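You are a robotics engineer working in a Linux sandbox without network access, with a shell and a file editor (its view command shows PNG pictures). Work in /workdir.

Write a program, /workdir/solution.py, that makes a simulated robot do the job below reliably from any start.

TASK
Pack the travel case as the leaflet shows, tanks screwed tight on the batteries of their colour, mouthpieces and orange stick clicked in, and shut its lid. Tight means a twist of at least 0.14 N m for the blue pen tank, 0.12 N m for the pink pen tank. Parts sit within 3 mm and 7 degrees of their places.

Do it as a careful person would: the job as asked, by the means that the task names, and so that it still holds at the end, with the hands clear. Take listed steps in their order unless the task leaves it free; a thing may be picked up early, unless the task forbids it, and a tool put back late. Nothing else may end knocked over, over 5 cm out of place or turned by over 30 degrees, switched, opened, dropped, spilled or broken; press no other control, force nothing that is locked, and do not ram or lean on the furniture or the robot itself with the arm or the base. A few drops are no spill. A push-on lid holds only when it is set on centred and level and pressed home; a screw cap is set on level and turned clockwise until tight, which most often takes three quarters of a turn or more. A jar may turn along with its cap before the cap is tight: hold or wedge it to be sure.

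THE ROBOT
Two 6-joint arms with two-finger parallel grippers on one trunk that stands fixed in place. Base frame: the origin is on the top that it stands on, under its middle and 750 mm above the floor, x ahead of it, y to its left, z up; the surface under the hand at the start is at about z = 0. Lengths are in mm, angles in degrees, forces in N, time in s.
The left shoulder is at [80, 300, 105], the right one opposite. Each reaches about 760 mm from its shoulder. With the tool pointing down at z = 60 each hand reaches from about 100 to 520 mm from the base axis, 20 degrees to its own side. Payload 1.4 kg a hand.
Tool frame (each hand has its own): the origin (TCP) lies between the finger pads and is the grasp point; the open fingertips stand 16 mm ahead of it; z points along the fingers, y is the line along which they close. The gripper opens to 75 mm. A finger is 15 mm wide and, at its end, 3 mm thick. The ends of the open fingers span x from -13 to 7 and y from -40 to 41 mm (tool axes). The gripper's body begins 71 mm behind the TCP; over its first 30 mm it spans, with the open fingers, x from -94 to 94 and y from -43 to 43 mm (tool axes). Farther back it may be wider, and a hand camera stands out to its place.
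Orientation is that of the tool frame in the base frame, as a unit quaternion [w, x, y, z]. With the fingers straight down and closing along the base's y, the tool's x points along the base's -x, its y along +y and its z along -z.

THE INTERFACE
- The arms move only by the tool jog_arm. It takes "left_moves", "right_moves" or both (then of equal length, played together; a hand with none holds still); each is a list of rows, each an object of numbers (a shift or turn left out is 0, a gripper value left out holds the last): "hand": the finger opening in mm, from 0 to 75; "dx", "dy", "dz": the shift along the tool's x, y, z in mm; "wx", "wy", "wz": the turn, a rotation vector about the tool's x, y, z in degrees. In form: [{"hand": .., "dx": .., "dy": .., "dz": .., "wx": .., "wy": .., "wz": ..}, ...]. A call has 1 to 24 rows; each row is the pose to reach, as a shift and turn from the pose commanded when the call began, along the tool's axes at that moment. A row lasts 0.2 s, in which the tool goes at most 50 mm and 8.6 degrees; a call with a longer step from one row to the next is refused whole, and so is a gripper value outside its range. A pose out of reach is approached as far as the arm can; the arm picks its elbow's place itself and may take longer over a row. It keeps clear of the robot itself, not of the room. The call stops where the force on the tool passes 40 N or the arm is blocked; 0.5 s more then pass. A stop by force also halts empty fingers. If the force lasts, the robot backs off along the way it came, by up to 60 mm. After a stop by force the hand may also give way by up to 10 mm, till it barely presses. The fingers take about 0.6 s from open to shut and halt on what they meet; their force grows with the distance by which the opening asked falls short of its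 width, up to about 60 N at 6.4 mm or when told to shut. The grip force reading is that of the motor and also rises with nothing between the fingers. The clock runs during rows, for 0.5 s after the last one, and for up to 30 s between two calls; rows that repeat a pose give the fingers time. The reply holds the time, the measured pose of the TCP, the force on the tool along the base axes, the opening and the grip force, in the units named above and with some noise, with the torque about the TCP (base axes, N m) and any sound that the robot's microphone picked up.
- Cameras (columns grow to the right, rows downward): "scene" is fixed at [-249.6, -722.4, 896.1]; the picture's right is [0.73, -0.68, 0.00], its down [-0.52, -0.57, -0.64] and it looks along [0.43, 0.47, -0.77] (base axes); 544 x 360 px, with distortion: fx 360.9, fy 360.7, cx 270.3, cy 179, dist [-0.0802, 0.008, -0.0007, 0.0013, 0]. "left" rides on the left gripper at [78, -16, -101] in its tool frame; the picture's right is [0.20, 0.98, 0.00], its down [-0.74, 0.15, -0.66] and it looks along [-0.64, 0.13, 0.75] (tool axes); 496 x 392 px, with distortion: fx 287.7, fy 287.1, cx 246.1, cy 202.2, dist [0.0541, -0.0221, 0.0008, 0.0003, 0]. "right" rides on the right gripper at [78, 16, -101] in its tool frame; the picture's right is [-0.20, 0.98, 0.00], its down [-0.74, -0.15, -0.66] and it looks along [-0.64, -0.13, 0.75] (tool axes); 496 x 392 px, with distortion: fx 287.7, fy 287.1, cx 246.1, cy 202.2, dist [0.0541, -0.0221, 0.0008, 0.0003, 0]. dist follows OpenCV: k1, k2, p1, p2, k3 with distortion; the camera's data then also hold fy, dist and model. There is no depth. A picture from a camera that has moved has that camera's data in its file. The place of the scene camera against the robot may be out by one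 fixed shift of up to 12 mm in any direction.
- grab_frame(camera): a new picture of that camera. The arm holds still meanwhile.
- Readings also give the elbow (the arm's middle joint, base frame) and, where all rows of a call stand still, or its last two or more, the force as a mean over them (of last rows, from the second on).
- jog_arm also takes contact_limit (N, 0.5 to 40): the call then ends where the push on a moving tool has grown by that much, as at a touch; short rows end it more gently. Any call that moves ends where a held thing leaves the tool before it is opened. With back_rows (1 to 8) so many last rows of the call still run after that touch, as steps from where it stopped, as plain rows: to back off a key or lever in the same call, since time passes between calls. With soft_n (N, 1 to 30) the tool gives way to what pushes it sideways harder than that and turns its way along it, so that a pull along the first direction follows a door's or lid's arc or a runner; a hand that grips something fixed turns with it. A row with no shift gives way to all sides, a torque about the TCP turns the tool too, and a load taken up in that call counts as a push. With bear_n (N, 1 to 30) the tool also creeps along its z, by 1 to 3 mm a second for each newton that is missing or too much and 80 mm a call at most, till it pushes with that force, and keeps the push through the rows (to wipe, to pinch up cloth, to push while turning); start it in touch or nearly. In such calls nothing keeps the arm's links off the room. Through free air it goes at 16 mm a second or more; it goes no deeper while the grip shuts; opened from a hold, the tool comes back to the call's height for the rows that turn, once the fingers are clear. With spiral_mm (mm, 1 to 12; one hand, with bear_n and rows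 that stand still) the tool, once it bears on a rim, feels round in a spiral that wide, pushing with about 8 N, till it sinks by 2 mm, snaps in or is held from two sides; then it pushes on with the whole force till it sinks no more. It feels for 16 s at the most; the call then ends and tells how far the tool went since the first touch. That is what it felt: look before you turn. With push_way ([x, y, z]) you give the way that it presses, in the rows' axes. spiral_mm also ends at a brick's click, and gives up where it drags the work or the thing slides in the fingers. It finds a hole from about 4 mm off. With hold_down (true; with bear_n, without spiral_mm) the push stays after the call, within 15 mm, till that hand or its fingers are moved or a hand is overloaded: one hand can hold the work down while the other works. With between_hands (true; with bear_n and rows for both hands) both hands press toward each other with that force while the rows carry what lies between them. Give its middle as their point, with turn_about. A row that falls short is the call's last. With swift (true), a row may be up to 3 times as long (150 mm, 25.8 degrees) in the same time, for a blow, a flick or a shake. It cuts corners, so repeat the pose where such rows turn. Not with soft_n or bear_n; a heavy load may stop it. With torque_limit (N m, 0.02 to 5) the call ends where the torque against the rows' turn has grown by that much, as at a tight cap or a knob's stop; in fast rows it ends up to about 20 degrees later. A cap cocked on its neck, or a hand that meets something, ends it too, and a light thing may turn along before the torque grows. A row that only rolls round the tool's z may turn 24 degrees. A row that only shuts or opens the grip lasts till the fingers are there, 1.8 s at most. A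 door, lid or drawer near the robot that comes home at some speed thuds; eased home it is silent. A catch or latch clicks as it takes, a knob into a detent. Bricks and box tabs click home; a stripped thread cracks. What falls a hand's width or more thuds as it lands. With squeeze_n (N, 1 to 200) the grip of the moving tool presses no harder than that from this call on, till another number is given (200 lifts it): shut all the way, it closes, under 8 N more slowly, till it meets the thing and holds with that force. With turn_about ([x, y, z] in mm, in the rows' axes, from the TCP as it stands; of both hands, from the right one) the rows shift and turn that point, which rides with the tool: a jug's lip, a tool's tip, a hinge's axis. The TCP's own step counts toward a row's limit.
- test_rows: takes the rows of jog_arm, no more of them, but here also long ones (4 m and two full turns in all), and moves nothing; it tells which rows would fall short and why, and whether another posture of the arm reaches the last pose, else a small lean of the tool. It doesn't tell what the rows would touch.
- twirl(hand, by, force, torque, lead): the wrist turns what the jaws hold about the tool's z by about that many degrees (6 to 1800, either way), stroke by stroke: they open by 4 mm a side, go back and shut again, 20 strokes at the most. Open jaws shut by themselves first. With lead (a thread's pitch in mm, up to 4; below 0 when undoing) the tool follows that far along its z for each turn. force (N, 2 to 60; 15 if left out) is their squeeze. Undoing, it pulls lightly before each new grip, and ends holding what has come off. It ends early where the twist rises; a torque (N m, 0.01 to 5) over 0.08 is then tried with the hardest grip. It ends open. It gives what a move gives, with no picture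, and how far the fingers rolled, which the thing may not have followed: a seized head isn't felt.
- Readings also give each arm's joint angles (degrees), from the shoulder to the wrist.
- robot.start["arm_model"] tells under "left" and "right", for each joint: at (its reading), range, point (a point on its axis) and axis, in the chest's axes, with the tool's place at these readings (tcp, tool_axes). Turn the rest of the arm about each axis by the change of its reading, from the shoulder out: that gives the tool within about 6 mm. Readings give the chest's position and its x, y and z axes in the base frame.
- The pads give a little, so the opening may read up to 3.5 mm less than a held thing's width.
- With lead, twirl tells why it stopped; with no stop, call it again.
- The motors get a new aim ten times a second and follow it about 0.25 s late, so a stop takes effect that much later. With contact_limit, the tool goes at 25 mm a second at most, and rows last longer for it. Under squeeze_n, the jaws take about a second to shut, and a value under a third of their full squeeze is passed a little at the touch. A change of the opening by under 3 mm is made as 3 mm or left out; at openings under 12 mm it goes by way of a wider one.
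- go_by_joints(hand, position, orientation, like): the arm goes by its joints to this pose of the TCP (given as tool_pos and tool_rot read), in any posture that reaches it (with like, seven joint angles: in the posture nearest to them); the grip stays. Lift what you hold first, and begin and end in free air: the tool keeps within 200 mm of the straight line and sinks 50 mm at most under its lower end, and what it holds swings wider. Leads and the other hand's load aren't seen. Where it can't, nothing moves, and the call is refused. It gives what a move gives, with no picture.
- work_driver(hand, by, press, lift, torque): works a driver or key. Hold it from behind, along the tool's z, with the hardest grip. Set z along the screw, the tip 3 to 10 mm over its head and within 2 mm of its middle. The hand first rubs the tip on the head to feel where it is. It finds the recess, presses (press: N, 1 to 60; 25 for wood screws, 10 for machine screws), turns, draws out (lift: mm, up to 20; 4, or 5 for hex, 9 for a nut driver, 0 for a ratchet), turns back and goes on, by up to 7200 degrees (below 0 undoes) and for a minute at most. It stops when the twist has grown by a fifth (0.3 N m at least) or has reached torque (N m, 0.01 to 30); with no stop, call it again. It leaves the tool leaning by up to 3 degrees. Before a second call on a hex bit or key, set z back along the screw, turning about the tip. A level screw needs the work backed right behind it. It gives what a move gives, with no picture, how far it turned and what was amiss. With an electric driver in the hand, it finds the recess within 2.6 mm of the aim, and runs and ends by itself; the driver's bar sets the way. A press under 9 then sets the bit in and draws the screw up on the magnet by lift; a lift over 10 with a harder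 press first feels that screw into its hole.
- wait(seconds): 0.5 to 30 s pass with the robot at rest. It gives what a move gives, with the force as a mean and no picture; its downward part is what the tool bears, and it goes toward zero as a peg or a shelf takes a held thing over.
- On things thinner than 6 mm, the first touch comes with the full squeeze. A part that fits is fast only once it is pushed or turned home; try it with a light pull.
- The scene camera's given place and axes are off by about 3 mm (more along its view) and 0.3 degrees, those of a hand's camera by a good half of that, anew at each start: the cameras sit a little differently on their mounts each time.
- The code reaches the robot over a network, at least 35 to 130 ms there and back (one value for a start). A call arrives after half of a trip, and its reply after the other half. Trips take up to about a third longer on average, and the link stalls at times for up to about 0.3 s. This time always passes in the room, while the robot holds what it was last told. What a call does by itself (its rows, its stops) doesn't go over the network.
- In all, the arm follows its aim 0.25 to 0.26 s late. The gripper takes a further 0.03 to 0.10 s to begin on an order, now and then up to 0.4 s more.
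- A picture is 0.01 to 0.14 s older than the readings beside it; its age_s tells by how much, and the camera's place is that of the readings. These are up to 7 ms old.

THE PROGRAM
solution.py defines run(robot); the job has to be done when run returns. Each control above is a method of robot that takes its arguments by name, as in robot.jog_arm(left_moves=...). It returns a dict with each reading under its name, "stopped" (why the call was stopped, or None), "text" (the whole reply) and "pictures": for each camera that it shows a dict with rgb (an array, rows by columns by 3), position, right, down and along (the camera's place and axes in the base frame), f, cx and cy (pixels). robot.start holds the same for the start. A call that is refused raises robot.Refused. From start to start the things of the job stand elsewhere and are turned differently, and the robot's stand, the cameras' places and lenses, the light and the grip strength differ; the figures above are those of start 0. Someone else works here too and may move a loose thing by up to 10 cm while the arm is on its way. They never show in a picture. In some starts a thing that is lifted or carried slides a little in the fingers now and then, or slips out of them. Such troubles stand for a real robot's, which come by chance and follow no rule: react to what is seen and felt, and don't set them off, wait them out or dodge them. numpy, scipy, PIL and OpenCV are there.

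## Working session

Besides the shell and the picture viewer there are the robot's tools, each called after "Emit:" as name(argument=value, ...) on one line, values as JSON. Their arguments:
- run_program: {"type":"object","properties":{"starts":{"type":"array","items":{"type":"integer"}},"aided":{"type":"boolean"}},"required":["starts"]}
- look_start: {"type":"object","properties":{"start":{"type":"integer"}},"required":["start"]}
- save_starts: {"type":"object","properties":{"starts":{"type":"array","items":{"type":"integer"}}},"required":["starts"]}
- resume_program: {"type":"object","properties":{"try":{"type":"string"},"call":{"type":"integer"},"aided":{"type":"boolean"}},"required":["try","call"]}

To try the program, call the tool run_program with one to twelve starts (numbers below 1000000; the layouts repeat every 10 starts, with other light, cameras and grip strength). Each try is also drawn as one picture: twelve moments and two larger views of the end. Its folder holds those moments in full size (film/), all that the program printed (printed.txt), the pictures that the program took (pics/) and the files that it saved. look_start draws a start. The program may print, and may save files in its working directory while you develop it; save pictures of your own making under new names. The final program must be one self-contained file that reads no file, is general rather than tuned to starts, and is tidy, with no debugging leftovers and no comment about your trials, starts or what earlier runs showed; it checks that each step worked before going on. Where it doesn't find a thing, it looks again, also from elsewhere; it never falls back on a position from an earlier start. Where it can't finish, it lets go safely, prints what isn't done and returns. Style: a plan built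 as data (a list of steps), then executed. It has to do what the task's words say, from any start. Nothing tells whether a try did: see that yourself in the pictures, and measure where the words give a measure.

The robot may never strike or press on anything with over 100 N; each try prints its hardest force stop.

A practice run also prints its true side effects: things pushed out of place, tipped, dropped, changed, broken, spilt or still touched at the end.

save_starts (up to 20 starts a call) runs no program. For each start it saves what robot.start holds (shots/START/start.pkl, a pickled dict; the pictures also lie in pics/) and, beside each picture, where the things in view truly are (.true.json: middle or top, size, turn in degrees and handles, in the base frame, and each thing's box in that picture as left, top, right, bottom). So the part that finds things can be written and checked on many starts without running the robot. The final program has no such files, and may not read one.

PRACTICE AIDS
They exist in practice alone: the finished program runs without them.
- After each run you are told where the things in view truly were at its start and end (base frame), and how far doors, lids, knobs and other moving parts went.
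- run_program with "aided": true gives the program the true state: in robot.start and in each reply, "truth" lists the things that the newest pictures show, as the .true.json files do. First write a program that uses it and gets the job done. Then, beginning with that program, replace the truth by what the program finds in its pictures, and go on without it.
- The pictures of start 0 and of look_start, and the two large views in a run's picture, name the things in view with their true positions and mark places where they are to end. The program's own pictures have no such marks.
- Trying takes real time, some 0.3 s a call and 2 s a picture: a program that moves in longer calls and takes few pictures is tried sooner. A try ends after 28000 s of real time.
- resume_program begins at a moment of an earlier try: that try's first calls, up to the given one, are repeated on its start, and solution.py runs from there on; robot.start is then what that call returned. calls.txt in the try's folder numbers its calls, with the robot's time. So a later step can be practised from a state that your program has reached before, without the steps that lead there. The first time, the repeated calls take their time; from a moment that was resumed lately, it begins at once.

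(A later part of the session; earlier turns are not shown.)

```bash
cd /workdir && cat src/h_arm.py src/i_find.py src/x_bot.py exp/e13.py fake.py
```

```text
# ---------------------------------------------------------------- moving an arm

class Trouble(Exception):
    """A step didn't go as it should."""


DEAD_BAND = vec(0.21, 0.32, 0.29, 0.33, 0.29, 0.25)


def lead(step):
    """By how much the joints have to be told more than a step, to overcome their friction."""
    more = 0 * step
    for _ in range(8):
        more = DEAD_BAND * np.tanh((step + more) / 0.5)
    return more


class Arm:
    """One arm. Poses given to it are true poses of its tool in the base frame.

    The robot takes rows from its commanded pose, which it doesn't tell; aim is the estimate of that pose.
    """

    def __init__(self, robot, world, hand):
        self.robot, self.world, self.hand = robot, world, hand
        self.forget_aim()

    @property
    def pose(self):
        return self.world.pose(self.hand)

    @property
    def q(self):
        return self.world.q[self.hand]

    @property
    def opening(self):
        return self.world.opening[self.hand]

    @property
    def load(self):
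        return next((thing for thing in self.world.things.values() if thing.parent == self.hand), None)

    def joints(self, T):
        return self.world.belief.joints(self.hand, T)

    def reachable(self, T):
        """Joint readings for a pose; where the wrist can't bend that far, the tool leans outward a little."""
        axis = apply(spin(Z, self.heading(T[:3, 3])), -Y)
        for lean in np.arange(0, 6, 0.5):
            q = self.joints(frame(T[:3, 3], turn(lean * axis) @ T[:3, :3]))
            if joint_room(q) > 0.4:
                return q
        raise Trouble(f"the {self.hand} hand can't reach {np.round(T[:3, 3])}")

    def forget_aim(self):
        self.aim, self.aim_doubt = self.world.read[self.hand], 6.0

    def learn_aim(self, expected, travelled):
        """After a free move, put part of what the arm missed its mark by down to the estimate of the aim."""
        doubt = self.aim_doubt + 0.05 + (travelled / 200) ** 2 * (1 + self.aim_doubt)
        gain = doubt / (doubt + 1)
        self.aim = self.aim @ twist(gain * twist_of(inv(forward(self.hand, expected)) @ self.world.read[self.hand]))
        self.aim_doubt = gain

    def play(self, aims, opening=None, **options):
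        """Send commanded poses as rows."""
        for k in range(0, len(aims), 24):
            rows = [dict(zip(("dx", "dy", "dz", "wx", "wy", "wz"), twist_of(inv(self.aim) @ T).round(4).tolist()))
                    for T in aims[k:k + 24]]
            if opening is not None:
                rows = [dict(row, hand=float(opening)) for row in rows]
            reply = self.robot.jog_arm(**{f"{self.hand}_moves": rows}, **options)
            self.world.note(reply)
            self.aim = aims[k:k + 24][-1]
            if reply["stopped"]:
                self.forget_aim()
                raise Trouble(f"the {self.hand} arm {reply['stopped']}")
            if any("reach" in key for key in reply):
                self.forget_aim()
                break

    def follow(self, poses, free=True):
        """Go through poses, one a row; free says that nothing is expected to hold the arm back."""
        start, path = self.pose[:3, 3], np.array([self.reachable(T) for T in poses])
        aims = list(forward(self.hand, path + lead(path - np.vstack([[self.q] * 4, path])[:len(path)])))
        gap = twist_of(inv(self.aim) @ aims[0])
        more = int(max(np.linalg.norm(gap[:3]) / 45, np.linalg.norm(gap[3:]) / 8))
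        self.play([blend(self.aim, aims[0], (k + 1) / (more + 1)) for k in range(more)] + aims)
        if free:
            self.learn_aim(path[-1], np.linalg.norm(self.pose[:3, 3] - start))

    def slide(self, T, step=12.0, free=True):
        """Go straight to T."""
        here = self.pose
        way = twist_of(inv(here) @ T)
        count = max(1, math.ceil(np.linalg.norm(way[:3]) / step), math.ceil(np.linalg.norm(way[3:]) / 5))
        self.follow([blend(here, T, (k + 1) / count) for k in range(count)], free)

    def travel(self, T, opening=None):
        """Go to T by a way that is clear of everything."""
        self.travel_joints(self.reachable(T), opening)

    def travel_joints(self, goal, opening=None, margin=18.0):
        clearance = self.world.clearance(self.hand, max(self.opening, opening or 0))
        path = route(self.q, goal, clearance, margin) if clearance(goal)[0] > -6 else None
        if path is None:
            trace("no way", self.q, goal, clearance(np.linspace(self.q, goal, 12)))
            raise Trouble(f"no free way for the {self.hand} hand")
        aims, start = [], self.pose[:3, 3]
        corners = [inverse(self.hand, self.aim)] + path[1:-1] + [goal + lead(goal - path[-2])]
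        for a, b in zip(corners, corners[1:]):
            way = forward(self.hand, np.linspace(a, b, 41))
            steps = np.array([twist_of(inv(A) @ B) for A, B in zip(way, way[1:])])
            rows = 40 * max(np.linalg.norm(steps[:, :3], axis=1).max() / 38, np.linalg.norm(steps[:, 3:], axis=1).max() / 7.5)
            share = np.r_[0.4, np.ones(math.ceil(rows)), 0.5, 0.2].cumsum()
            aims += list(forward(self.hand, a + np.outer(share / share[-1], b - a)))
        self.play(aims, opening)
        if np.linalg.norm((self.world.read[self.hand] - aims[-1])[:3, 3]) > 15:
            self.forget_aim()
            raise Trouble(f"the {self.hand} hand was held up on its way")
        self.learn_aim(goal, np.linalg.norm(self.pose[:3, 3] - start))

    def settle(self, T, tip=(0, 0, 0), across=0.5, along=1.0, tries=7):
        """Go on till a point of the tool is where it is at T, within so much across the tool and along it."""
        for _ in range(tries):
            miss = apply(T, tip) - apply(self.pose, tip)
            lean = np.linalg.norm(twist_of(inv(self.pose) @ T)[3:])
            if np.linalg.norm(miss @ T[:3, :2]) < across and abs(miss @ T[:3, 2]) < along and lean < 1.0:
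                break
            self.slide(T if lean > 0.6 else frame(miss) @ self.pose, 6)

    def bear(self, T, more):
        """Bear down harder by so many mm of command, and steer the tool back over T and to its attitude."""
        miss = (T - self.pose)[:3, 3] * vec(0.7, 0.7, 0) - more * Z
        lean = turn(0.7 * turn_of(T[:3, :3] @ self.pose[:3, :3].T))
        self.play([frame(self.aim[:3, 3] + miss, lean @ self.aim[:3, :3])])

    def ease(self):
        """Stop pushing on whatever the tool bears on."""
        for _ in range(2):
            self.slide(self.pose, free=False)

    def grip(self, opening, force=200.0):
        """Set the fingers; gives the opening that they come to."""
        self.play([self.aim], opening, squeeze_n=force)
        for _ in range(4):
            before = self.opening
            self.play([self.aim])
            if abs(self.opening - before) < 0.3:
                break
        return self.opening

    def look(self):
        pic = Picture(self.robot.grab_frame(camera=self.hand)["pictures"][self.hand])
        return View(self.hand, pic, self.q, self.opening)

    def best(self, ways, opening, without=(), loaded=True, least=1.5, partner=False, checked=None):
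        """Of (cost, poses) pairs, the poses that are all in reach and clear, with the most room for the least cost."""
        clearance, ranked = self.world.clearance(self.hand, opening, without, loaded, partner), []
        for cost, poses in ways:
            joints = [self.joints(T) for T in poses]
            room = min(joint_room(q) for q in joints)
            if room > 2:
                gaps = clearance(np.array(joints[:checked]))
                if gaps.min() > least:
                    ranked.append((np.minimum(gaps, 20).mean() + min(gaps.min(), 8) + 0.5 * min(room, 15) - cost, poses))
        return max(ranked, key=lambda entry: entry[0])[1] if ranked else None

    def roll(self, T):
        """About how far the wrist is rolled with the tool pointing down at T."""
        return wrap(yaw_of(T) - self.heading(T[:3, 3]) - 180)

    def heading(self, p):
        return math.degrees(math.atan2(p[1] - 300 * SIDE[self.hand], p[0] - 60))

    def distance(self, p):
        return math.hypot(p[0] - 60, p[1] - 300 * SIDE[self.hand])


# ---------------------------------------------------------------- finding the case and the holders

class Cell:
    """The robot and what it knows of its table."""

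    def __init__(self, robot):
        self.robot, self.world = robot, World(robot.start)
        self.things = self.world.things
        self.arms = {hand: Arm(robot, self.world, hand) for hand in SIDE}

    def nearest(self, p):
        return min(self.arms.values(), key=lambda arm: arm.distance(p))

    def lift_blind(self, arm):
        """Rise and draw in from where the hand stands, over whatever may be on the table."""
        here = arm.pose[:3, 3]
        heading = arm.heading(here)
        inward = min(0.0, 300 - arm.distance(here)) * vec(math.cos(math.radians(heading)), math.sin(math.radians(heading)), 0)
        for share, z, pitch in ((0, 175, 10), (0.5, 240, 25), (1, 320, 45)):
            T = pointing((here + share * inward) * vec(1, 1, 0) + max(z, here[2]) * Z, heading, pitch)
            if joint_room(arm.joints(T)) > 0:
                arm.slide(T, 30)

    def swing(self, arm, heading):
        """Turn a raised arm so far toward its own side."""
        goal = np.r_[-heading, arm.q[1:]]
        way = np.linspace(inverse(arm.hand, arm.aim), goal, 2 + int(abs(goal[0] - arm.q[0]) / 5))
        arm.play(list(forward(arm.hand, way[1:])))

    def scene_guesses(self, shots, bodies):
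        """Likely places of each body, from scene pictures patched together where the arms hide them."""
        data, hidden = shots[-1]
        rgb = np.asarray(data["rgb"], np.float32)
        for older, mask in shots[-2::-1]:
            both = (mask + hidden) == 0
            gain = np.median(rgb[both], 0) / np.median(np.asarray(older["rgb"])[both], 0)
            rgb = np.where((hidden > mask)[..., None], older["rgb"] * gain, rgb)
            hidden = np.minimum(hidden, mask)
        pic = Picture(dict(data, rgb=rgb))
        return {body: search(pic, pic.pose, hidden, self.world.spots(body), (230, 0), (300, 800)) for body in bodies}

    def scene_shot(self):
        data = self.robot.grab_frame(camera="scene")["pictures"]["scene"]
        pic = Picture(data)
        return data, self.world.robot_mask(pic, pic.pose)

    def overlook(self, arm, T, half, distance, margin, roll=None, lowest=0):
        """Take a picture of a level patch (pose T, half sizes) from about that distance, keeping a margin to everything."""
        rng, belief = np.random.default_rng(0), self.world.belief
        q = rng.uniform((-50, -55, 60, 20, 50, -105), (50, 60, 160, 84, 130, 105), (30000, 6))
        q[:, 0] -= SIDE[arm.hand] * arm.heading(T[:3, 3])
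        q = q[(np.abs(q[:, 1:4].sum(1) - 155) < 40) & (q[:, 0] > -130) & (q[:, 0] < 150)]
        q = q[belief.tool(arm.hand, q)[:, 2, 3] > lowest]
        cameras = belief.tool(arm.hand, q) @ belief.mount(arm.hand)
        patch = apply(T, [(a * half[0], b * half[1], 20) for a in (-1, -0.35, 0.35, 1) for b in (-1, -0.35, 0.35, 1)])
        sights = patch - cameras[:, None, :3, 3]
        far = np.linalg.norm(sights, axis=2)
        u, v, w = np.moveaxis(sights @ cameras[:, :3, :3], 2, 0)
        shown = (np.abs(u) < 0.75 * w) & (v > -0.62 * w) & (v < (-0.15 + 0.35 * (np.abs(u) < 0.25 * w)) * w)
        merit = shown.mean(1) - 0.8 * np.abs(np.log(far.mean(1) / distance)) - 0.8 * (sights[..., 2] / far).mean(1)
        if roll is not None:
            merit -= np.abs(q[:, 5] - roll) / 120 + np.abs(q[:, 1:4].sum(1) - 180) / 80 + np.abs(q[:, 4] - 90) / 150
        q = q[np.argsort(-merit)[:400]]
        opening = arm.opening if arm.load else 75
        q = q[self.world.clearance(arm.hand, opening)(q) > margin]
        if not len(q):
            raise Trouble(f"the {arm.hand} camera can't get over {np.round(T[:3, 3])}")
        arm.travel_joints(q[0], opening if opening == 75 else None, margin)
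        return arm.look()

    def sight(self, view, body, span=130):
        """Pin a body down in a picture: where it is believed to be, or else anywhere near; tells whether it worked."""
        world, belief = self.world, self.world.belief
        fit = world.fit_body(view, body)
        if not (fit.share > 0.42 and fit.count > 15 and fit.surprise < 6):
            before = belief.x.copy(), belief.P.copy()
            guesses = search(view.pic, world.camera(view), world.hand_mask(view), world.spots(body), belief.of(body), (span, span))
            fits = {}
            for _, *place in guesses:
                belief.put(body, place, 20, 6)
                fits[tuple(place)] = world.fit_body(view, body)
            place, fit = max(fits.items(), key=lambda entry: entry[1].share * entry[1].count)
            belief.put(body, place, 20, 6)
            trace("wide", body.name, fit.share, fit.count, fit.surprise)
            if not (fit.share > 0.42 and fit.count > 60 and fit.surprise < 6):
                belief.x, belief.P = before
                return False
        fit.take()
        trace("sight", body.name, fit.share, fit.count, fit.surprise, belief.of(body))
        return True

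    def see(self, arm, body):
        """Look at a body that should be in view, and not far from where it was."""
        view, before = arm.look(), self.world.pose(body)
        if not self.sight(view, body) or np.linalg.norm(twist_of(inv(before) @ self.world.pose(body))) > 12:
            raise Trouble(f"the {body.name} isn't where it was")
        return view

    def inspect(self, arm, body, distance=300, margin=50, roll=None, lowest=0):
        """Look at a body from above; tells whether it was found."""
        view = self.overlook(arm, self.world.pose(body), (90, 65), distance, margin, roll, lowest)
        if arm.load is None:
            self.world.fit_fingers(view)
        return self.sight(view, body)

    def survey(self, bodies):
        """Find bodies with the scene camera, then go round them with each hand that can reach them."""
        world, shots = self.world, [self.scene_shot()]
        for arm in self.arms.values():
            self.lift_blind(arm)
            self.swing(arm, 45)
        for heading in (80, 45, -5):
            self.swing(self.nearest(shots[0][0]["position"]), heading)
            shots.append(self.scene_shot())
        guesses = self.scene_guesses(shots, bodies)
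        for body in bodies:
            trace("guess", body.name, guesses[body][0], guesses[body][1][0])
            world.belief.put(body, guesses[body][0][1:], 12, 3)
        for body in bodies:
            for place in [guess[1:] for guess in guesses[body]] + [(220, y, 0) for y in range(-500, 501, 200)]:
                world.belief.put(body, place, 12, 3)
                first = self.nearest(place)
                if self.inspect(first, body, lowest=200):
                    break
                self.park(first)
            else:
                raise Trouble(f"the {body.name} wasn't found")
            for arm in (first, self.arms[OTHER[first.hand]]):
                if arm is first or (arm.distance(world.pose(body)[:3, 3]) < 480 and self.inspect(arm, body)):
                    self.inspect(arm, body, 220, 35, 60)
                    self.inspect(arm, body, 220, 25, -60)
                self.park(arm)

    def look_again(self):
        """Look whether each body that still matters is where it was; gives those that weren't seen."""
        missing = []
        for body in filter(self.world.spots, self.world.bodies):
            arm = self.nearest(self.world.pose(body)[:3, 3])
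            if not (self.inspect(arm, body, lowest=200) and self.inspect(arm, body, 220, 35, 60)):
                missing.append(body)
            self.park(arm)
        return missing

    def park(self, arm):
        heading = 15 * SIDE[arm.hand]
        T = pointing(vec(60, 300 * SIDE[arm.hand], 290) + apply(spin(Z, heading), 210 * X), heading, 40)
        if np.linalg.norm((T - arm.pose)[:3, 3]) > 20:
            arm.travel(T)

import pickle, time
np.set_printoptions(precision=2,suppress=True,linewidth=170)
def rdpose(r,h):
    q=r[h+'_tool_rot']; return frame(r[h+'_tool_pos'],Rotation.from_quat([q[1],q[2],q[3],q[0]]).as_matrix())
def rdq(r,h): return np.delete(np.array(r[h+'_joint angles']),2)
TRACE=[]; REC=[None]
def _fmt(a):
    if isinstance(a,(float,np.floating)): return '%.2f'%a
    if isinstance(a,(tuple,list,np.ndarray)): return '['+' '.join(_fmt(b) for b in a)+']'
    return str(a)
def trace(*a):
    TRACE.append('%d '%(len(REC[0].log) if REC[0] else 0)+' '.join(_fmt(b) for b in a))
def snapshot(w):
    return dict(x=w.belief.x.copy(),P=w.belief.P.astype(np.float32),q=dict(w.q),opening=dict(w.opening),
                things={n:(getattr(t.parent,'name',t.parent),None if t.local is None else t.local.copy(),t.seat,t.untouched) for n,t in w.things.items()})
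class Rec:
    def __init__(s,robot): s.r=robot; s.start=robot.start; s.log=[]; s.world=None; s.Refused=getattr(robot,'Refused',ValueError); REC[0]=s
    def __getattr__(s,name):
        def f(**k):
            r=getattr(s.r,name)(**k)
            s.log.append([name,k,r,snapshot(s.world) if name=='grab_frame' and s.world else None])
            odd=[(a,v) for a,v in r.items() if not a.startswith(('left_','right_','left j','right j','chest','clock','text','pictures','truth','taken','head pan','stop'+'s so','stopped in')) and v]
            if odd: trace('   !',name,odd)
            return r
        return f
    def save(s):
        pickle.dump(MOVES,open('moves.pkl','wb'))
        pickle.dump((s.start,s.log),open('log.pkl','wb')); open('trace.txt','w').write('\n'.join(TRACE)+'\n')
plain_run=run
def run(robot):
    rec=Rec(robot)
    try: experiment(rec)
    except Exception:
        import traceback; trace(traceback.format_exc()); print(' | '.join(l.strip() for l in TRACE[-1].split('\n') if l.strip().startswith('File')).replace('File "solution.py", ','')[-200:],TRACE[-1].strip().split('\n')[-1])
    finally: rec.save()

def save_state(c,tag):
    w=c.world; S=snapshot(w); S['P']=w.belief.P.copy(); S['aims']={h:(a.aim,a.aim_doubt) for h,a in c.arms.items()}
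    pickle.dump(S,open(f'state_{tag}.pkl','wb'))
def load_state(c,path):
    S=pickle.load(open(path,'rb')); w=c.world; w.belief.x,w.belief.P=S['x'],S['P'].astype(float)
    for n,(p,l,seat,u) in S['things'].items(): t=w.things[n]; t.parent,t.local,t.seat,t.untouched=w.things.get(p,p),l,seat,u
    for h,a in c.arms.items():
        if 'aims' in S: a.aim,a.aim_doubt=S['aims'][h]
    c.survey,survey=(lambda b:None),c.survey; c.look_round(); c.survey=survey

MOVES=[]
def _follow(self,poses,free=True,_f=Arm.follow,**o):
    q0=self.q; goal=self.reachable(poses[-1]); doubt=self.aim_doubt; r=_f(self,poses,free,**o)
    MOVES.append((len(REC[0].log),self.hand,len(poses),free,q0,goal,self.q,doubt)); return r
Arm.follow=_follow

RESUME=None
def experiment(robot):
    init,carry=Packer.__init__,Packer.carry_out; n=[-1]
    def __init__(c,robot):
        init(c,robot); robot.world=c.world
        if RESUME: load_state(c,RESUME[0])
    def carry_out(c,step):
        n[0]+=1
        if RESUME and n[0]<RESUME[1]: return True
        trace('=====',n[0],step.words); save_state(c,n[0]); return carry(c,step)
    Packer.__init__,Packer.carry_out=__init__,carry_out
    try: plain_run(robot)
    finally: Packer.__init__,Packer.carry_out=init,carry
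# dry run of solution.py: perfect arm; vision is stubbed with the truth
import pickle,sys,time,numpy as np
g={'__name__':'sol'}; exec(compile(open('solution.py').read(),'solution.py','exec'),g); globals().update({k:v for k,v in g.items() if not k.startswith('__')})
TR=pickle.load(open('truth.pkl','rb')); NM={'case':'case','pen parts holder':'stand','refill holder':'tray'}
class Fake:
    Refused=ValueError
    def __init__(s,i):
        s.start=pickle.load(open(f'shots/{i}/start.pkl','rb')); s.T={h:rdpose(s.start,h) for h in SIDE}; s.w={h:75. for h in SIDE}; s.t=0; s.n=0; s.p=0
    def reply(s):
        r={'heard':'snap','stopped':None,'text':'','clock':s.t}; s.n+=1
        for h in SIDE:
            x,y,z,w=Rotation.from_matrix(s.T[h][:3,:3]).as_quat()
            r.update({h+'_tool_pos':list(s.T[h][:3,3]),h+'_tool_rot':[w,x,y,z],h+'_gripper_width':s.w[h],h+'_force':[0,0,0],h+'_wrist_torque':[0,0,0],h+'_finger_force':0,h+'_joint angles':list(np.insert(inverse(h,s.T[h]),2,0))})
        return r
    def jog_arm(s,**k):
        for h in SIDE:
            rows=k.get(h+'_moves',[]); T0=s.T[h]; assert len(rows)<=24
            for r in rows:
                T=T0@twist([r.get(a,0) for a in('dx','dy','dz','wx','wy','wz')]); d=twist_of(inv(s.T[h])@T)
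                assert np.linalg.norm(d[:3])<=50 and (np.linalg.norm(d[3:])<=8.6 or np.linalg.norm(d[3:5])<.01 and abs(d[5])<=24),d
                assert joint_room(inverse(h,T))>-.5,(h,inverse(h,T)); s.T[h]=T; s.t+=.2
                if 'hand' in r: s.w[h]=max(r['hand'],getattr(s,'width',0)) if r['hand']<3 else r['hand']
        s.t+=.5; return s.reply()
    def wait(s,**k): return s.reply()
    twirl=wait
    def go_by_joints(s,hand,position,orientation):
        w,x,y,z=orientation; s.T[hand]=frame(position,Rotation.from_quat([x,y,z,w]).as_matrix()); return s.reply()
    def grab_frame(s,camera): s.p+=1; return {'pictures':s.start['pictures']}
class F:
    share=1;count=200;surprise=0
    def take(s): pass
LID=[112]
def fit_part(self,view,part,local,*a,**k):
    f=F(); f.local=local
    if part.name=='lid': f.share=float(np.allclose(local,Lid.hinged(LID[0])))
    return f
ll=Packer.lower_lid
def lower(s,a): ll(s,a); LID[0]=0
Packer.lower_lid=lower
co=Hands.close_on
def close_on(s,arm,part,width,force): REC[0].r.width=width-1; co(s,arm,part,width,force)
Hands.close_on=close_on
g['TIGHT']=-1; F.miss=np.zeros(6); World.fit_offered=lambda *a:F(); World.fit_fingers=lambda *a:F(); World.fit_body=lambda *a:F(); World.fit_part=fit_part
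for i in map(int,sys.argv[1:]):
    Cell.scene_guesses=lambda self,shots,bodies:{b:[(1,*TR[i%10][NM[b.name]])]*3 for b in bodies}
    f=Fake(i); t=time.time(); del TRACE[:]; LID[0]=112; run(f); print(i,'calls',f.n,'pics',f.p,'robot s %.0f'%f.t,'cpu %.1f'%(time.time()-t))
```

```bash
cd /workdir && cat src/j_hands.py src/l_run.py
```

```text
# ---------------------------------------------------------------- taking and setting parts

FINGERTIP, TILT = 16.3, 9.0
ALL_ROUND = range(0, 360, 10)
LOST = "lost"

# How a part is taken: tool poses in its frame, its width between the pads, the squeeze, and how far it is lifted out.
Grip = namedtuple("Grip", "poses width force lift")
# Where a part lies in the case; where along it and how far past its axis it is held; its width there; from how far above
# its seat it is let go; and, for a square part, the corner of its pocket that has the least x and y.
Bed = namedtuple("Bed", "seat station past width drop corner")


def rings(*sizes):
    """The middle of a plane and, for each (radius, count), a ring of points round it."""
    return [(0.0, 0.0)] + [(r * math.cos(a), r * math.sin(a)) for r, count in sizes for a in np.arange(count) * 2 * np.pi / count]


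def from_above(height, yaws=ALL_ROUND, lean=0.0):
    """Tool poses in a standing part's frame, with the fingertips down to that height on it."""
    return [shift(z=height) @ spin(Z, yaw) @ spin(Y, 180 - lean) @ shift(z=-FINGERTIP) for yaw in yaws]


def from_the_side(station, past, yaws=ALL_ROUND, way=1, lean=0.0):
    """Tool poses in a part's frame, across its axis and with the fingertips so far past it; x runs that way along it."""
    return [shift(z=station) @ spin(Z, yaw) @ spin(Y, -90 * way) @ shift(z=past) @ spin(Y, -lean) @ shift(z=-FINGERTIP) for yaw in yaws]


def for_laying(bed, lean, way=1):
    """Tool poses in a part's frame with which it can be laid on its bed."""
    return from_the_side(bed.station - way * lean / 6, bed.past, (90, 270) if bed.corner else ALL_ROUND, way, lean)


def raised(T, mm):
    return shift(z=mm) @ T


def tipped(corner, tilt):
    """A turn about a corner that raises what lies toward +x and +y of it."""
    return frame(corner) @ spin(X, tilt) @ spin(Y, -tilt) @ inv(frame(corner))


def between_pads(local, shape):
    """A part's pose in the tool's frame, once the pads have squared it up between them."""
    axis = local[:3, 2]
    if isinstance(shape, Round):
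        face = unit(Y - axis[1] * axis)
    else:
        face = max((sign * local[:3, k] for k in (0, 1) for sign in (-1, 1)), key=lambda v: v[1])
    pivot = local[:3, 3] + axis * ((10 * Z - local[:3, 3]) @ axis)
    return frame(pivot * vec(1, 0, 1), turn(np.degrees(np.cross(face, Y)))) @ frame(-pivot) @ local


def trusted(fit):
    return fit.share > 0.55 and fit.count > 10


class Hands(Cell):
    def body_of(self, thing):
        while isinstance(thing.parent, Thing):
            thing = thing.parent
        return thing

    def root_of(self, thing):
        """The part that a thing is fitted to and that stands by itself, or the thing."""
        while isinstance(thing.parent, Thing) and thing.parent.parent is not None:
            thing = thing.parent
        return thing

    def ends_of(self, part):
        """The two ends of a part with all that is fitted to it, in its frame."""
        return np.outer((0, max(T[2, 3] + thing.shape.length for thing, T in self.world.family(part))), Z)

    # ------------------------------------------------------------ seeing parts

    def see_part(self, view, part):
        """Note how a part stands or lies in its place."""
        part = self.root_of(part)
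        if part.seat[2, 2] < 0.5:
            play, leans = (0.2, 0.4, 1.5, 1, 0.3, 0.5), rings()
        elif part.shape.length > 60:
            play, leans = (0.4, 0.4, 0.1, 2, 2, 0.5), rings((2, 6), (4, 10), (6.2, 12), (8.5, 16))
        else:
            play, leans = (0.4, 0.4, 0.1, 0.8, 0.8, 0.5), rings()
        fit = self.world.fit_part(view, part, part.seat, part.seat @ shift(z=8), play, [(0, 0, 0, a, b, 0) for a, b in leans])
        trace("part", part.name, fit.share, fit.count, fit.miss)
        if trusted(fit):
            part.local, part.untouched = fit.local, False

    def see_load(self, view, part):
        """Note how a part sits between the fingers, where it may have slid."""
        tries = [(0, 0, 0, 0, a, 0) for a in (0, -2, 2)]
        fit = self.world.fit_part(view, part, part.seat, shift(z=10), (0.6, 0.25, 0.6, 0.7, 2, 1), tries)
        if fit.share < 0.72:
            slid = self.world.fit_slid(view, part)
            trace("slid?", part.name, fit.share, fit.count, slid.share, slid.count, slid.miss)
            if slid.share > 0.7 and slid.count > 1.15 * fit.count + 4:
                part.seat, fit = slid.local, slid
        trace("load", part.name, fit.share, fit.count, fit.miss, fit.local[:3, 3], fit.local[:3, 2] * 57.3)
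        if trusted(fit):
            part.local = between_pads(fit.local, part.shape) if isinstance(part.shape, Block) else fit.local

    def check_place(self, arm, part):
        """See that a part that was let go has come to rest in its place; if it seems not to, look from elsewhere."""
        world, body, seen = self.world, part.parent, None
        middle = self.ends_of(part).mean(0)
        pivot = frame(apply(part.seat, middle))
        tries = [(0, 0, z, 0, 0, 0) for z in (0, 3, 6)] + [(0, 0, 4, 0, a, 0) for a in (-4, 4)]
        for roll in (None, 40, -40):
            view = self.see(arm, body) if roll is None else self.overlook(arm, world.pose(body) @ pivot, (25, 25), 190, 20, roll)
            if roll is None or self.sight(view, body):
                fit = world.fit_part(view, part, part.seat, pivot, (1, 0.6, 3, 2, 2, 0.7), tries)
                trace("placed", part.name, fit.share, fit.count, fit.miss)
                if trusted(fit):
                    if np.linalg.norm(fit.miss[:3]) < 2.8 and np.linalg.norm(fit.miss[3:]) < 6:
                        return
                    seen = fit.local
        if seen is not None:
            part.put(body, seen)
        raise Trouble(f"the {part.name} isn't in its place")

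    # ------------------------------------------------------------ one hand

    def close_on(self, arm, part, width, force):
        """Shut the fingers on a part, and see by their opening that they have it."""
        got = arm.grip(0, force)
        trace("grip", part.name, got)
        if not -3 < got - width < 5:
            raise Trouble(f"the {arm.hand} hand missed the {part.name}")

    def attach(self, part, arm):
        part.put(arm.hand, between_pads(inv(arm.pose) @ self.world.pose(part), part.shape))

    def take(self, arm, part, grip, later=lambda pose: []):
        """Get a part into a hand, unless it is there; later gives, for a way to hold it, poses that must be in reach too."""
        world, other = self.world, self.arms[OTHER[arm.hand]]
        if part.parent == LOST:
            raise Trouble(f"the {part.name} has fallen")
        if part.parent == other.hand:
            self.hand_over(other, arm, part, grip)
        if part.parent == arm.hand:
            return
        self.park(other)
        body, opening, here = self.body_of(part), grip.width + 18, world.pose(part)
        ways = [(0.02 * abs(arm.roll(here @ G)) - hover, [here @ G, raised(here @ G, max(hover, grip.lift))] + later(G))
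                for G in grip.poses for hover in (28, 18)]
        poses = arm.best(ways, opening, [thing for thing, _ in world.family(part)], checked=2)
        if poses is None:
            raise Trouble(f"no room to take the {part.name}")
        hold = inv(here) @ poses[0]
        arm.travel(poses[1], opening)
        self.see_part(self.see(arm, body), part)
        arm.slide(world.pose(part) @ hold, 8)
        self.see_part(self.see(arm, body), part)
        arm.settle(world.pose(part) @ hold, across=0.6)
        self.close_on(arm, part, grip.width, grip.force)
        world.belief.doubt(body, 0.3, 0.2)
        self.see(arm, body)
        self.attach(part, arm)
        world.belief.doubt(body, 0.3, 0.2)
        arm.slide(raised(arm.pose, grip.lift), 5)
        self.see_load(arm.look(), part)

    def insert(self, arm, part, base, entry, depth, yaws=ALL_ROUND, spare_turn=0, hover=12, click=0):
        """Bring a held part's lower end into a hole whose mouth is at entry on base, and so deep.

        A part that has to click is pushed with up to that many newtons.
        """
        world, body, root, heard = self.world, self.body_of(base), self.root_of(base), len(self.world.sounds)

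        def goal(gap, yaw, aside=(0, 0)):
            return world.pose(base) @ entry @ shift(*aside, gap) @ spin(Z, yaw) @ inv(part.local)

        def sunk():
            p = (inv(world.pose(base) @ entry) @ world.pose(part))[:3, 3]
            trace("sunk", p, world.force[arm.hand])
            return -p[2]

        def look():
            view = self.see(arm, body)
            if base is not body:
                self.see_part(view, base)
            return view

        def clicks(aside):
            arm.slide(goal(-2, yaw, aside), 2, free=False)
            upright = world.pose(body) @ root.seat @ inv(world.pose(root)) @ goal(0, yaw)
            for _ in range(click // 2 + 4):
                deep, force = sunk(), world.force[arm.hand][2]
                inside = deep - force / 10 > 1.5
                if "snap" in " ".join(world.sounds[heard:]) or deep > depth + 1.5 or force > (click if inside else 11):
                    break
                arm.bear(upright if inside else goal(0, yaw, aside), 2.5)
            arm.ease()
            return "snap" in " ".join(world.sounds[heard:])

        def sinks(aside):
            arm.slide(goal(-min(depth, 4) - 1.5, yaw, aside), 2, free=False)
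            for _ in range(2):
                if 2 < sunk() < depth - 2:
                    arm.slide(raised(arm.pose, sunk() - depth - 1), 3, free=False)
            return sunk() > max(depth / 2, depth - 3)

        ways = [(0.02 * abs(arm.roll(goal(0, yaw - spare_turn / 2))),
                 [goal(hover, yaw)] + [goal(-depth, yaw - turned) for turned in range(0, spare_turn + 1, 30)]) for yaw in yaws]
        poses = arm.best(ways, arm.opening + 8, [] if base is body else [base], loaded=False)
        if poses is None:
            raise Trouble(f"no room to set the {part.name}")
        yaw = yaw_of(inv(world.pose(base) @ entry) @ poses[0] @ part.local)
        arm.travel(goal(hover, yaw))
        self.see_load(look(), part)
        for attempt, aside in enumerate(2 * rings() + 2 * rings((0.7, 5)) + rings((1.4, 7))):
            arm.slide(goal(3, yaw, aside), 6, free=attempt == 0)
            if attempt % 3 == 2:
                self.see_load(look(), part)
            elif attempt < 2 or click:
                look()
            arm.settle(goal(2.5, yaw, aside), part.local[:3, 3], across=0.45)
            trace("ready")
            if clicks(aside) if click else sinks(aside):
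                return
        raise Trouble(f"the {part.name} doesn't go in")

    def let_go(self, arm, part, parent, local, wider=10, rise=25):
        arm.ease()
        arm.grip(arm.opening + wider)
        part.put(parent, local)
        arm.slide(raised(arm.pose, rise), 8)

    def lean_for(self, arm, bed):
        """How a hand has to lean along a part to lay it on its bed."""
        ways, case = [], self.world.pose(self.things["case"])
        for lean in (0, 8, 16, 24, -10):
            T = min((bed.seat @ G for G in for_laying(bed, lean)), key=lambda T: T[2, 2])
            dipped = tipped(bed.corner, TILT) @ T if bed.corner else T
            ways.append((abs(lean - 4) / 8, [case @ raised(T, 45), case @ raised(dipped, 20), case @ raised(dipped, 6), case @ T]))
        poses = arm.best(ways, 30, loaded=False, checked=2)
        if poses is None:
            raise Trouble(f"the {arm.hand} hand can't reach into the case")
        return round(-math.degrees(math.asin((case @ bed.seat)[:3, 2] @ poses[0][:3, 2])))

    def lay(self, arm, part, bed):
        """Lower a part that is held level onto its bed, turned about itself to suit the hand.

        A square part goes in by a corner, which is first dipped in and slid into the pocket's.
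        """
        world, case, ends, drop = self.world, self.things["case"], self.ends_of(part), bed.drop
        seat = min((bed.seat @ spin(Z, a) for a in range(0, 360, 180 if bed.corner else 2)), key=lambda T: (T @ inv(part.local))[2, 2])
        clear = FOAM_TOP + part.shape.thickness / 2 - seat[2, 3]

        def goal(gap, aside=(0, 0), tilt=0):
            return world.pose(case) @ shift(*aside, gap) @ tipped(bed.corner or 0 * Z, tilt) @ seat @ inv(part.local)

        def heights():
            off = apply(inv(world.pose(case)) @ world.pose(part), ends) - apply(seat, ends)
            trace("at", off, world.force[arm.hand])
            return off[:, 2]

        tilt, shove = (TILT, 3.2) if bed.corner else (0, 0)
        arm.travel(goal(clear + 22))
        self.see_load(self.see(arm, case), part)
        for aside in np.array([(0, 0), (0, 0), (1, 0), (-1, 0), (0, 1), (0, -1), (2, 0), (-2, 0)]):
            arm.slide(goal(clear + 4, aside + shove, tilt), 6)
            self.see_load(self.see(arm, case), part)
            arm.settle(goal(clear + 2, aside + shove, tilt), across=0.5)
            trace("ready")
            dip = clear - 4
            if bed.corner:
                arm.slide(goal(clear - 7, aside + shove, tilt), 2, free=False)
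                arm.ease()
                dip = (arm.pose - goal(0, aside + shove, tilt))[2, 3]
                trace("dip", dip - clear)
                arm.slide(goal(dip, aside - shove, tilt), 2, free=False)
                trace("cornered", apply(inv(world.pose(case)), arm.pose[:3, 3]) - apply(inv(world.pose(case)), goal(dip, (0, 0), tilt)[:3, 3]))
            arm.follow([goal(dip + f * (drop - 1.5 - dip), aside - shove * (1 - 0.8 * f), tilt * max(1 - 1.5 * f, 0))
                        for f in np.linspace(0, 1, 8)], free=False)
            for _ in range(2):
                if heights().mean() > drop + 1.5:
                    arm.bear(goal(drop, aside), 2.5)
            self.see_load(self.see(arm, case), part)
            if heights().mean() < drop + 2.5 and heights().max() < drop + 4.5:
                self.let_go(arm, part, case, seat, 8)
                return
        raise Trouble(f"the {part.name} doesn't go into its pocket")

    # ------------------------------------------------------------ two hands

    def meeting(self, giver, taker, part, holds, rolls, spare):
        """Where to hold a part out, and which of the taker's holds suits.

        One hand has the part by its end, at one of the wrist's rolls and with room to roll on; the other comes from the side.
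        """
        world, own = self.world, inv(part.local)
        endwise, sidewise = (giver, taker) if abs(own[2, 2]) > 0.8 else (taker, giver)
        pairs = [{giver: own, taker: hold} for hold in holds]
        clear = {arm: world.clearance(arm.hand, 50, partner=False) for arm in (giver, taker)}
        s, ranked = SIDE[endwise.hand], []
        for x, y, z, pitch, roll in itertools.product((260, 300, 340), (-40, 0, 40), (250, 290, 330), (45, 60), rolls):
            T = pointing((x, s * y, z), -50 * s, pitch, roll) @ shift(z=-60)
            joints = {endwise: [endwise.joints(T @ spin(Z, more)) for more in spare]}
            if min(map(joint_room, joints[endwise])) < 5:
                continue
            pair = max(pairs, key=lambda pair: joint_room(inverse(sidewise.hand, T @ inv(pair[endwise]) @ pair[sidewise])))
            at = T @ inv(pair[endwise])
            joints[sidewise] = [sidewise.joints(at @ pair[sidewise])]
            joints[taker].append(taker.joints(at @ pair[taker] @ shift(z=-45)))
            room = min(map(joint_room, joints[giver] + joints[taker]))
            if room > 5:
                gap = min(clear[arm](np.array(joints[arm])).min() for arm in joints)
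                held = world.balls(giver.hand, np.array(joints[giver]), 26, loaded=False)
                between = min(apart(*world.balls(taker.hand, q, 50), *held).min() for q in joints[taker])
                ranked.append((min(room, 15) + min(gap, 40) + 2 * min(between, 25), gap, between, at @ own, pair[taker]))
        _, gap, between, T, hold = max(ranked, key=lambda entry: entry[0], default=(0, 0, 0, None, None))
        trace("meet", gap, between, len(ranked))
        if gap < 20 or between < 6:
            raise Trouble("no room for the hands to meet")
        return T, hold

    def meet(self, giver, taker, part, grip, rolls, spare=(0,)):
        """Hold a part out and close the other hand on it."""
        world = self.world
        self.park(taker)
        T, hold = self.meeting(giver, taker, part, grip.poses, rolls, spare)
        giver.travel(T)
        self.see_load(giver.look(), part)
        taker.travel(world.pose(part) @ hold @ shift(z=-45), 50)
        for back in (45, 25, 0):
            taker.settle(world.pose(part) @ hold @ shift(z=-back), across=2, along=2)
            fit = world.fit_offered(taker.look(), part)
            trace("offered", fit.share, fit.count, fit.miss)
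            if fit.share < 0.4:
                raise Trouble(f"the {part.name} isn't seen in the {giver.hand} hand")
            fit.take()
        taker.settle(world.pose(part) @ hold, across=0.7, along=0.7)
        self.close_on(taker, part, grip.width, grip.force)
        self.attach(part, taker)

    def hand_over(self, giver, taker, part, grip):
        self.meet(giver, taker, part, grip, range(-90, 91, 15 if isinstance(part.shape, Block) else 60))
        self.withdraw(giver)
        self.see_load(taker.look(), part)

    def withdraw(self, arm):
        """Open a hand, draw it back along its fingers and take it out of the way."""
        arm.grip(min(arm.opening + 20, 75))
        arm.slide(arm.pose @ shift(z=-50))
        self.park(arm)

    # ------------------------------------------------------------ after trouble

    def get_clear(self):
        """Note what has fallen, and bring both hands out from among the things, an empty one first."""
        for arm in self.arms.values():
            arm.ease()
            if arm.load and arm.opening < 3:
                arm.load.put(LOST, None)
        for arm in sorted(self.arms.values(), key=lambda arm: arm.load is not None):
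            if arm.load is None:
                arm.grip(min(arm.opening + 14, 75))
            if self.world.clearance(arm.hand, arm.opening)(arm.q)[0] < 15:
                ways = [raised(arm.pose, mm) if arm.load else arm.pose @ shift(z=-mm) for mm in (45, 30, 15)]
                arm.slide(next((T for T in ways if joint_room(arm.joints(T)) > 0), arm.pose), 6)
            self.park(arm)

    def put_down(self, arm):
        """Set what a hand holds on the bare table beside one of the bodies."""
        world, part = self.world, arm.load
        height = max((apply(T, ball[:3])[2] for thing, T in world.family(arm.hand) for ball in filling(thing.shape)), default=0)
        height = max(height + (0 if abs(part.local[2, 2]) > 0.8 else part.shape.thickness / 2), FINGERTIP + 1)
        ways = []
        for body, a, b, roll in itertools.product(world.bodies, (-1, 0, 1), (-1, 0, 1), (-90, -45, 0, 45, 90)):
            p = apply(world.pose(body), (a * (body.shape.ground[0] + 35), b * (body.shape.ground[1] + 35), height))
            T = pointing(p, arm.heading(p), 0, roll)
            if p[0] > 140:
                ways.append((arm.distance(p) / 100, [raised(T, 20), raised(T, 45), T]))
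        poses = arm.best(ways, arm.opening + 10, least=8, checked=2)
        if poses is None:
            raise Trouble(f"no room to put the {part.name} down")
        arm.travel(poses[1])
        arm.slide(poses[2], 3, free=False)
        self.let_go(arm, part, LOST, None, rise=45)
        self.park(arm)


# ---------------------------------------------------------------- the plan

Step = namedtuple("Step", "words action arguments")


def plan():
    steps = [Step("find the case and the holders", Packer.look_round, ())]
    for colour in BATTERY_SOCKETS:
        steps += [Step(f"start the {colour} tank on its battery", Packer.start_tank, (colour,)),
                  Step(f"screw the {colour} tank tight", Packer.tighten_tank, (colour,)),
                  Step(f"stand the {colour} pen back", Packer.stand_pen, (colour,))]
    steps += [Step(f"click the {colour} pen's mouthpiece in", Packer.click_mouthpiece, (colour,)) for colour in BATTERY_SOCKETS]
    steps += [Step(f"pack the {colour} pen", Packer.pack_lying, (f"{colour} battery", bed, PEN_BY_TANK))
              for colour, bed in PEN_BEDS.items()]
    steps += [Step("pack the car plug", Packer.pack_lying, ("car plug", CAR_PLUG_BED)),
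              Step("click the stick into the wall plug", Packer.click_stick, ()),
              Step("pack the wall plug", Packer.pack_lying, ("wall plug", WALL_PLUG_BED, PLUG_BY_STICK))]
    steps += [Step(f"pack coil {k}", Packer.pack_upright, (f"coil {k}", BY_COIL, hole, 11)) for k, hole in enumerate(COIL_HOLES, 1)]
    steps += [Step(f"pack the {colour} refill", Packer.pack_upright, (f"{colour} refill", BY_CAP, (RING_X, y), 16))
              for colour, y in RINGS.items()]
    return steps + [Step("shut the lid", Packer.shut_lid, ())]


def run(robot):
    packer, steps = Packer(robot), plan()
    for k, step in enumerate(steps):
        if not packer.carry_out(step):
            packer.give_up()
            print("Not done: " + "; ".join(left.words for left in steps[k:]) + ".")
            return
    print("The case is packed and shut.")
```

```bash
cd /workdir && cat src/k_job.py; cat stats.py
```

```text
# ---------------------------------------------------------------- the steps of the job

TANK_ON_BATTERY, STICK_ON_PLUG = 70.0, 36.9
TIGHT = 0.14

BY_TANK = Grip(from_above(21), 13.8, 40, 20)
BY_MOUTHPIECE = Grip(from_above(10.5, lean=15), 8.4, 50, 15)
BY_STICK = Grip(from_above(22, (0, 180)), 9.6, 50, 20)
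BY_COIL = Grip(from_above(15), 10.7, 30, 22)
BY_CAP = Grip(from_above(32), 14.4, 30, 22)
PEN_BY_TANK = Grip(from_above(TANK_ON_BATTERY + 21), 13.8, 40, 20)
PEN_BY_BATTERY = Grip(from_the_side(45, 17), 13.5, 200, 0)
PLUG_BY_STICK = Grip(from_above(STICK_ON_PLUG + 22, (0, 180)), 9.6, 50, 25)


def lying(x, y, z):
    return shift(x, y, z) @ spin(Y, 90)


PEN_BEDS = {colour: Bed(lying(-99.75, y, 19.7), 48, 5.5, 13.5, 0, None) for colour, y in PEN_SLOTS.items()}
CAR_PLUG_BED = Bed(lying(0.3, 18, 22), 24, 2.5, 19.8, 3.5, None)
WALL_PLUG_BED = Bed(lying(-100, 18, 23) @ spin(Z, 90), 31, -1.7, 30, 2.5, (-84.3, 3, 12))


class Packer(Hands):
    """The fitter is the arm at the holder of the pen parts; the packer is the other one.

    Each step goes by where its part is just now, so that it can be begun again after trouble.
    """

    def __init__(self, robot):
        super().__init__(robot)
        self.case, self.stand, self.lid = (self.things[name] for name in ("case", "pen parts holder", "lid"))
        self.fitter = self.packer = None
        self.lid_touched = False

    def look_round(self):
        self.survey(self.world.bodies)
        self.fitter = self.nearest(self.world.pose(self.stand)[:3, 3])
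        self.packer = self.arms[OTHER[self.fitter.hand]]

    def start_tank(self, colour):
        """Set a tank on its battery, turn it till the thread has caught, and see that the battery comes up with it."""
        world, arm, tank, battery = self.world, self.fitter, self.things[f"{colour} tank"], self.things[f"{colour} battery"]
        self.take(arm, tank, BY_TANK)
        self.insert(arm, tank, battery, shift(z=74), 2.7, spare_turn=180)
        seat = world.pose(battery) @ shift(z=68)
        yaw = yaw_of(inv(seat) @ world.pose(tank))
        arm.follow([seat @ spin(Z, yaw - a) @ inv(tank.local) for a in np.linspace(7.5, 180, 24)], free=False)
        arm.ease()
        arm.slide(raised(arm.pose, 24), 5)
        view, hold, socket = self.see(arm, self.stand), tank.local, battery.seat
        left = world.fit_part(view, battery, battery.local, socket, (0.4, 0.4, 0.1, 2, 2, 0.5))
        caught = shift(z=TANK_ON_BATTERY + 1.3)
        battery.put(arm.hand, hold @ inv(caught))
        came = world.fit_part(view, battery, battery.local, shift(z=10), (0.6, 0.25, 0.6, 0.7, 2, 1))
        trace("caught", came.share, came.count, left.share, left.count)
        if came.share < left.share:
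            battery.put(self.stand, socket)
            raise Trouble("the thread didn't catch")
        tank.put(battery, caught)
        self.see_load(view, battery)

    def tighten_tank(self, colour):
        """Turn the tank stroke by stroke while the other hand holds the battery, till it slips there at a good twist."""
        world, arm, tank, battery = self.world, self.fitter, self.things[f"{colour} tank"], self.things[f"{colour} battery"]
        self.take(arm, battery, PEN_BY_TANK)
        self.meet(arm, self.packer, battery, PEN_BY_BATTERY, (0,), (-100, -50, 0, 50, 100))
        yaw, angle, surplus = yaw_of(inv(world.pose(battery)) @ arm.pose) + 180, 0, 0.0

        def rolled(angle):
            return world.pose(battery) @ shift(z=TANK_ON_BATTERY) @ from_above(21, [yaw])[0] @ spin(Z, angle) @ shift(3)

        def grip_anew(start, end, force):
            arm.grip(28)
            self.see_load(arm.look(), battery)
            arm.follow([rolled(a) for a in np.linspace(start, end, 2 + abs(end - start) // 8)])
            arm.settle(rolled(end), across=1.2, along=1.5, tries=2)
            self.close_on(arm, tank, BY_TANK.width, force)

        def roll_on(end):
            """Gives the twist, as the mean of what the two wrists feel."""
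            arm.follow([rolled(end - a) for a in (33, 26, 19, 12, 6, 0, 0, 0)], free=False)
            return (world.torque[arm.hand] - world.torque[self.packer.hand]) @ world.pose(battery)[:3, 2] / 2

        for segment in range(50):
            if segment % 5 == 0:
                grip_anew(angle, -100, 48)
            angle = 40 * (segment % 5) - 60
            twisted = roll_on(angle)
            trace("twist", twisted)
            surplus += max(twisted - TIGHT, 0)
            if surplus > 0.14:
                break
        else:
            raise Trouble(f"the {colour} tank doesn't come tight")
        tank.put(battery, shift(z=TANK_ON_BATTERY))
        grip_anew(angle, 0, BY_TANK.force)
        self.attach(battery, arm)
        self.withdraw(self.packer)
        self.see_load(arm.look(), battery)

    def stand_pen(self, colour):
        self.set_upright(self.fitter, self.things[f"{colour} battery"], PEN_BY_TANK, self.stand, BATTERY_SOCKETS[colour], 16)

    def pack_upright(self, name, grip, hole, depth):
        self.set_upright(self.packer, self.things[name], grip, self.case, hole, depth)

    def set_upright(self, arm, part, grip, body, hole, depth):
        self.take(arm, part, grip)
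        self.insert(arm, part, body, shift(*hole, body.shape.top), depth)
        self.let_go(arm, part, body, shift(*hole, body.shape.top - depth), rise=28)
        self.check_place(arm, part)

    def click_mouthpiece(self, colour):
        arm, part, tank = self.fitter, self.things[f"{colour} mouthpiece"], self.things[f"{colour} tank"]
        self.take(arm, part, BY_MOUTHPIECE)
        self.insert(arm, part, tank, shift(z=45), 6, hover=10, click=18)
        self.let_go(arm, part, tank, shift(z=39), rise=14)

    def click_stick(self):
        """The stick is keyed: it goes in facing as it and the plug stand in their holder."""
        arm, stick, plug = self.fitter, self.things["stick"], self.things["wall plug"]
        self.take(arm, stick, BY_STICK, lambda hold: [self.world.pose(plug) @ shift(z=50) @ hold])
        self.insert(arm, stick, plug, shift(z=46), 9, (0,), click=28)
        self.let_go(arm, stick, plug, shift(z=STICK_ON_PLUG))

    def pack_lying(self, name, bed, standing=None):
        """Lay a part on its bed. One that stands is taken by the fitter, with that grip, and handed over."""
        world, arm, part = self.world, self.packer, self.things[name]
        if part.parent in (self.stand, self.fitter.hand):
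            self.take(self.fitter, part, standing)
            self.hand_over(self.fitter, arm, part, Grip(for_laying(bed, self.lean_for(arm, bed)), bed.width, 200, 0))
        elif isinstance(part.parent, Thing):
            holds = [G for way in (-1, 1) for lean in (0, 16) for G in for_laying(bed, lean, way)
                     if (part.local @ G)[2, 2] < 0 and abs((part.local @ G)[2, 1]) < 0.09]
            self.take(arm, part, Grip(holds, bed.width, 30, 25), lambda hold: [world.pose(self.case) @ raised(bed.seat, 3) @ hold])
        if part.parent != arm.hand:
            raise Trouble(f"the {name} has fallen")
        self.lay(arm, part, bed)
        self.check_place(arm, part)

    def see_lid(self):
        """Look at the lid from above; gives the angle at which its outline fits best and is filled with dark."""
        world, arm, lid = self.world, self.packer, self.lid
        for roll in (None, 50, -50):
            lid.local = Lid.hinged(75)
            view, fits = self.overlook(arm, world.pose(self.case), (110, 80), 300, 35, roll), {}
            for angle in range(0, 113, 4):
                hinged = Lid.hinged(angle)
                if view.pic.dark_share(apply(inv(world.camera(view)) @ world.pose(self.case) @ hinged, Lid.face)) > 0.85:
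                    fit = world.fit_part(view, lid, hinged, hinged, (1, 1, 1, 1.5, 0.5, 0.5), reaches=(5, 3, 2))
                    trace("lid seen", angle, fit.share, fit.count, fit.miss)
                    if trusted(fit):
                        fits[angle - fit.miss[3]] = fit.share * fit.count
            if fits:
                lid.local = Lid.hinged(max(fits, key=fits.get))
                self.park(arm)
                return max(fits, key=fits.get)
        raise Trouble("the lid isn't seen")

    def lower_lid(self, start):
        """Take the lid's side wall loosely between the fingers, bring it down till it lies on one of them, and draw that out."""
        world, opening = self.world, 58

        def fork(angle, side, slope, skew, flip, back=0):
            hinged = Lid.hinged(angle)
            along = apply(spin(Z, skew) @ spin(Y, -side * slope), -side * X)
            across = flip * unit(hinged[:3, 2] - along * (along @ hinged[:3, 2]))
            rim = frame(apply(hinged, (side * 112.5, -148, 0)), np.array([np.cross(across, along), across, along]).T)
            overlap = 12 + opening * max(along @ hinged[:3, 2], 0)
            return world.pose(self.case) @ rim @ shift(2, flip * (opening / 2 - 2), overlap - FINGERTIP - back)

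        ranked = []
        for arm in self.arms.values():
            standing = world.clearance(arm.hand, opening, partner=False)
            moving = world.clearance(arm.hand, opening, [self.lid], partner=False)
            for way in itertools.product((-1, 1), (30, 38, 46, 54), (-40, -20, 0, 20, 40), (-1, 1)):
                joints = [arm.joints(fork(start, *way, 50))] + [arm.joints(fork(a, *way)) for a in np.linspace(start, 18, 5)]
                room = min(map(joint_room, joints + [arm.joints(fork(6, *way, back)) for back in (0, 40)]))
                if room > 4:
                    gap = min(standing(joints[0])[0], moving(np.array(joints)).min())
                    ranked.append((min(room, 12) + min(gap, 20) - way[1] / 5 - abs(way[2]) / 5, gap, arm, way))
        _, gap, arm, way = max(ranked, key=lambda entry: entry[0], default=(0,) * 4)
        trace("lid", gap, arm and arm.hand, way, len(ranked))
        if gap < 5:
            raise Trouble("no room to take the lid")
        self.park(self.arms[OTHER[arm.hand]])
        arm.travel(fork(start, *way, 50), opening)
        self.lid_touched = True
        arm.slide(fork(start, *way), 6)
        arm.follow([fork(a, *way) for a in np.r_[np.arange(start, 20, -2.5), np.arange(20, 5.9, -1)]], free=False)
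        self.lid.local = Lid.hinged(0)
        arm.slide(frame(14 * way[0] * world.pose(self.case)[:3, 0]) @ arm.pose, 1, free=False)
        arm.slide(arm.pose @ shift(z=-40))
        self.park(arm)

    def shut_lid(self):
        angle = self.see_lid() if self.lid_touched else LID_OPEN
        if angle > 20:
            self.lower_lid(angle - 4)
            angle = self.see_lid()
        if angle > 2.5:
            raise Trouble(f"the lid stands {angle:.0f} degrees open")

    def carry_out(self, step):
        """Do a step; after trouble, get clear, look again and begin it anew. Tells whether it got done."""
        for attempt in range(4):
            try:
                if attempt:
                    self.get_clear()
                    missing = self.look_again() if self.fitter else []
                    if missing and not self.lid_touched:
                        self.survey(missing)
                step.action(self, *step.arguments)
                return True
            except (Trouble, self.robot.Refused) as trouble:
                trace("again", trouble)
                print(f"Trouble while trying to {step.words}: {trouble}.")
        return False

    def give_up(self):
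        try:
            self.get_clear()
            for arm in self.arms.values():
                if arm.load:
                    self.put_down(arm)
        except (Trouble, self.robot.Refused) as trouble:
            print(f"Trouble while letting go: {trouble}.")
import sys,glob,re
for d in sorted(glob.glob(f'runs/{int(sys.argv[1]):03d}_*')):
    n=[];ev=[];step=None
    for l in open(d+'/trace.txt'):
        if '=====' in l: n.append(0); step=l.split('=====')[1].split()[0]
        elif ' ready' in l: n[-1]+=1
        elif ' ! ' in l or ' wide ' in l or ' again' in l: ev.append(f'{step}:'+re.sub(r'[\[\]]','',l.strip().replace('   ! ','').replace('jog_arm','').replace('heard ',''))[:70])
    ev=[e for e in ev if 'snap' not in e and 'head pan' not in e]
    print(d[9:],n,'; '.join(ev)[:600])
```

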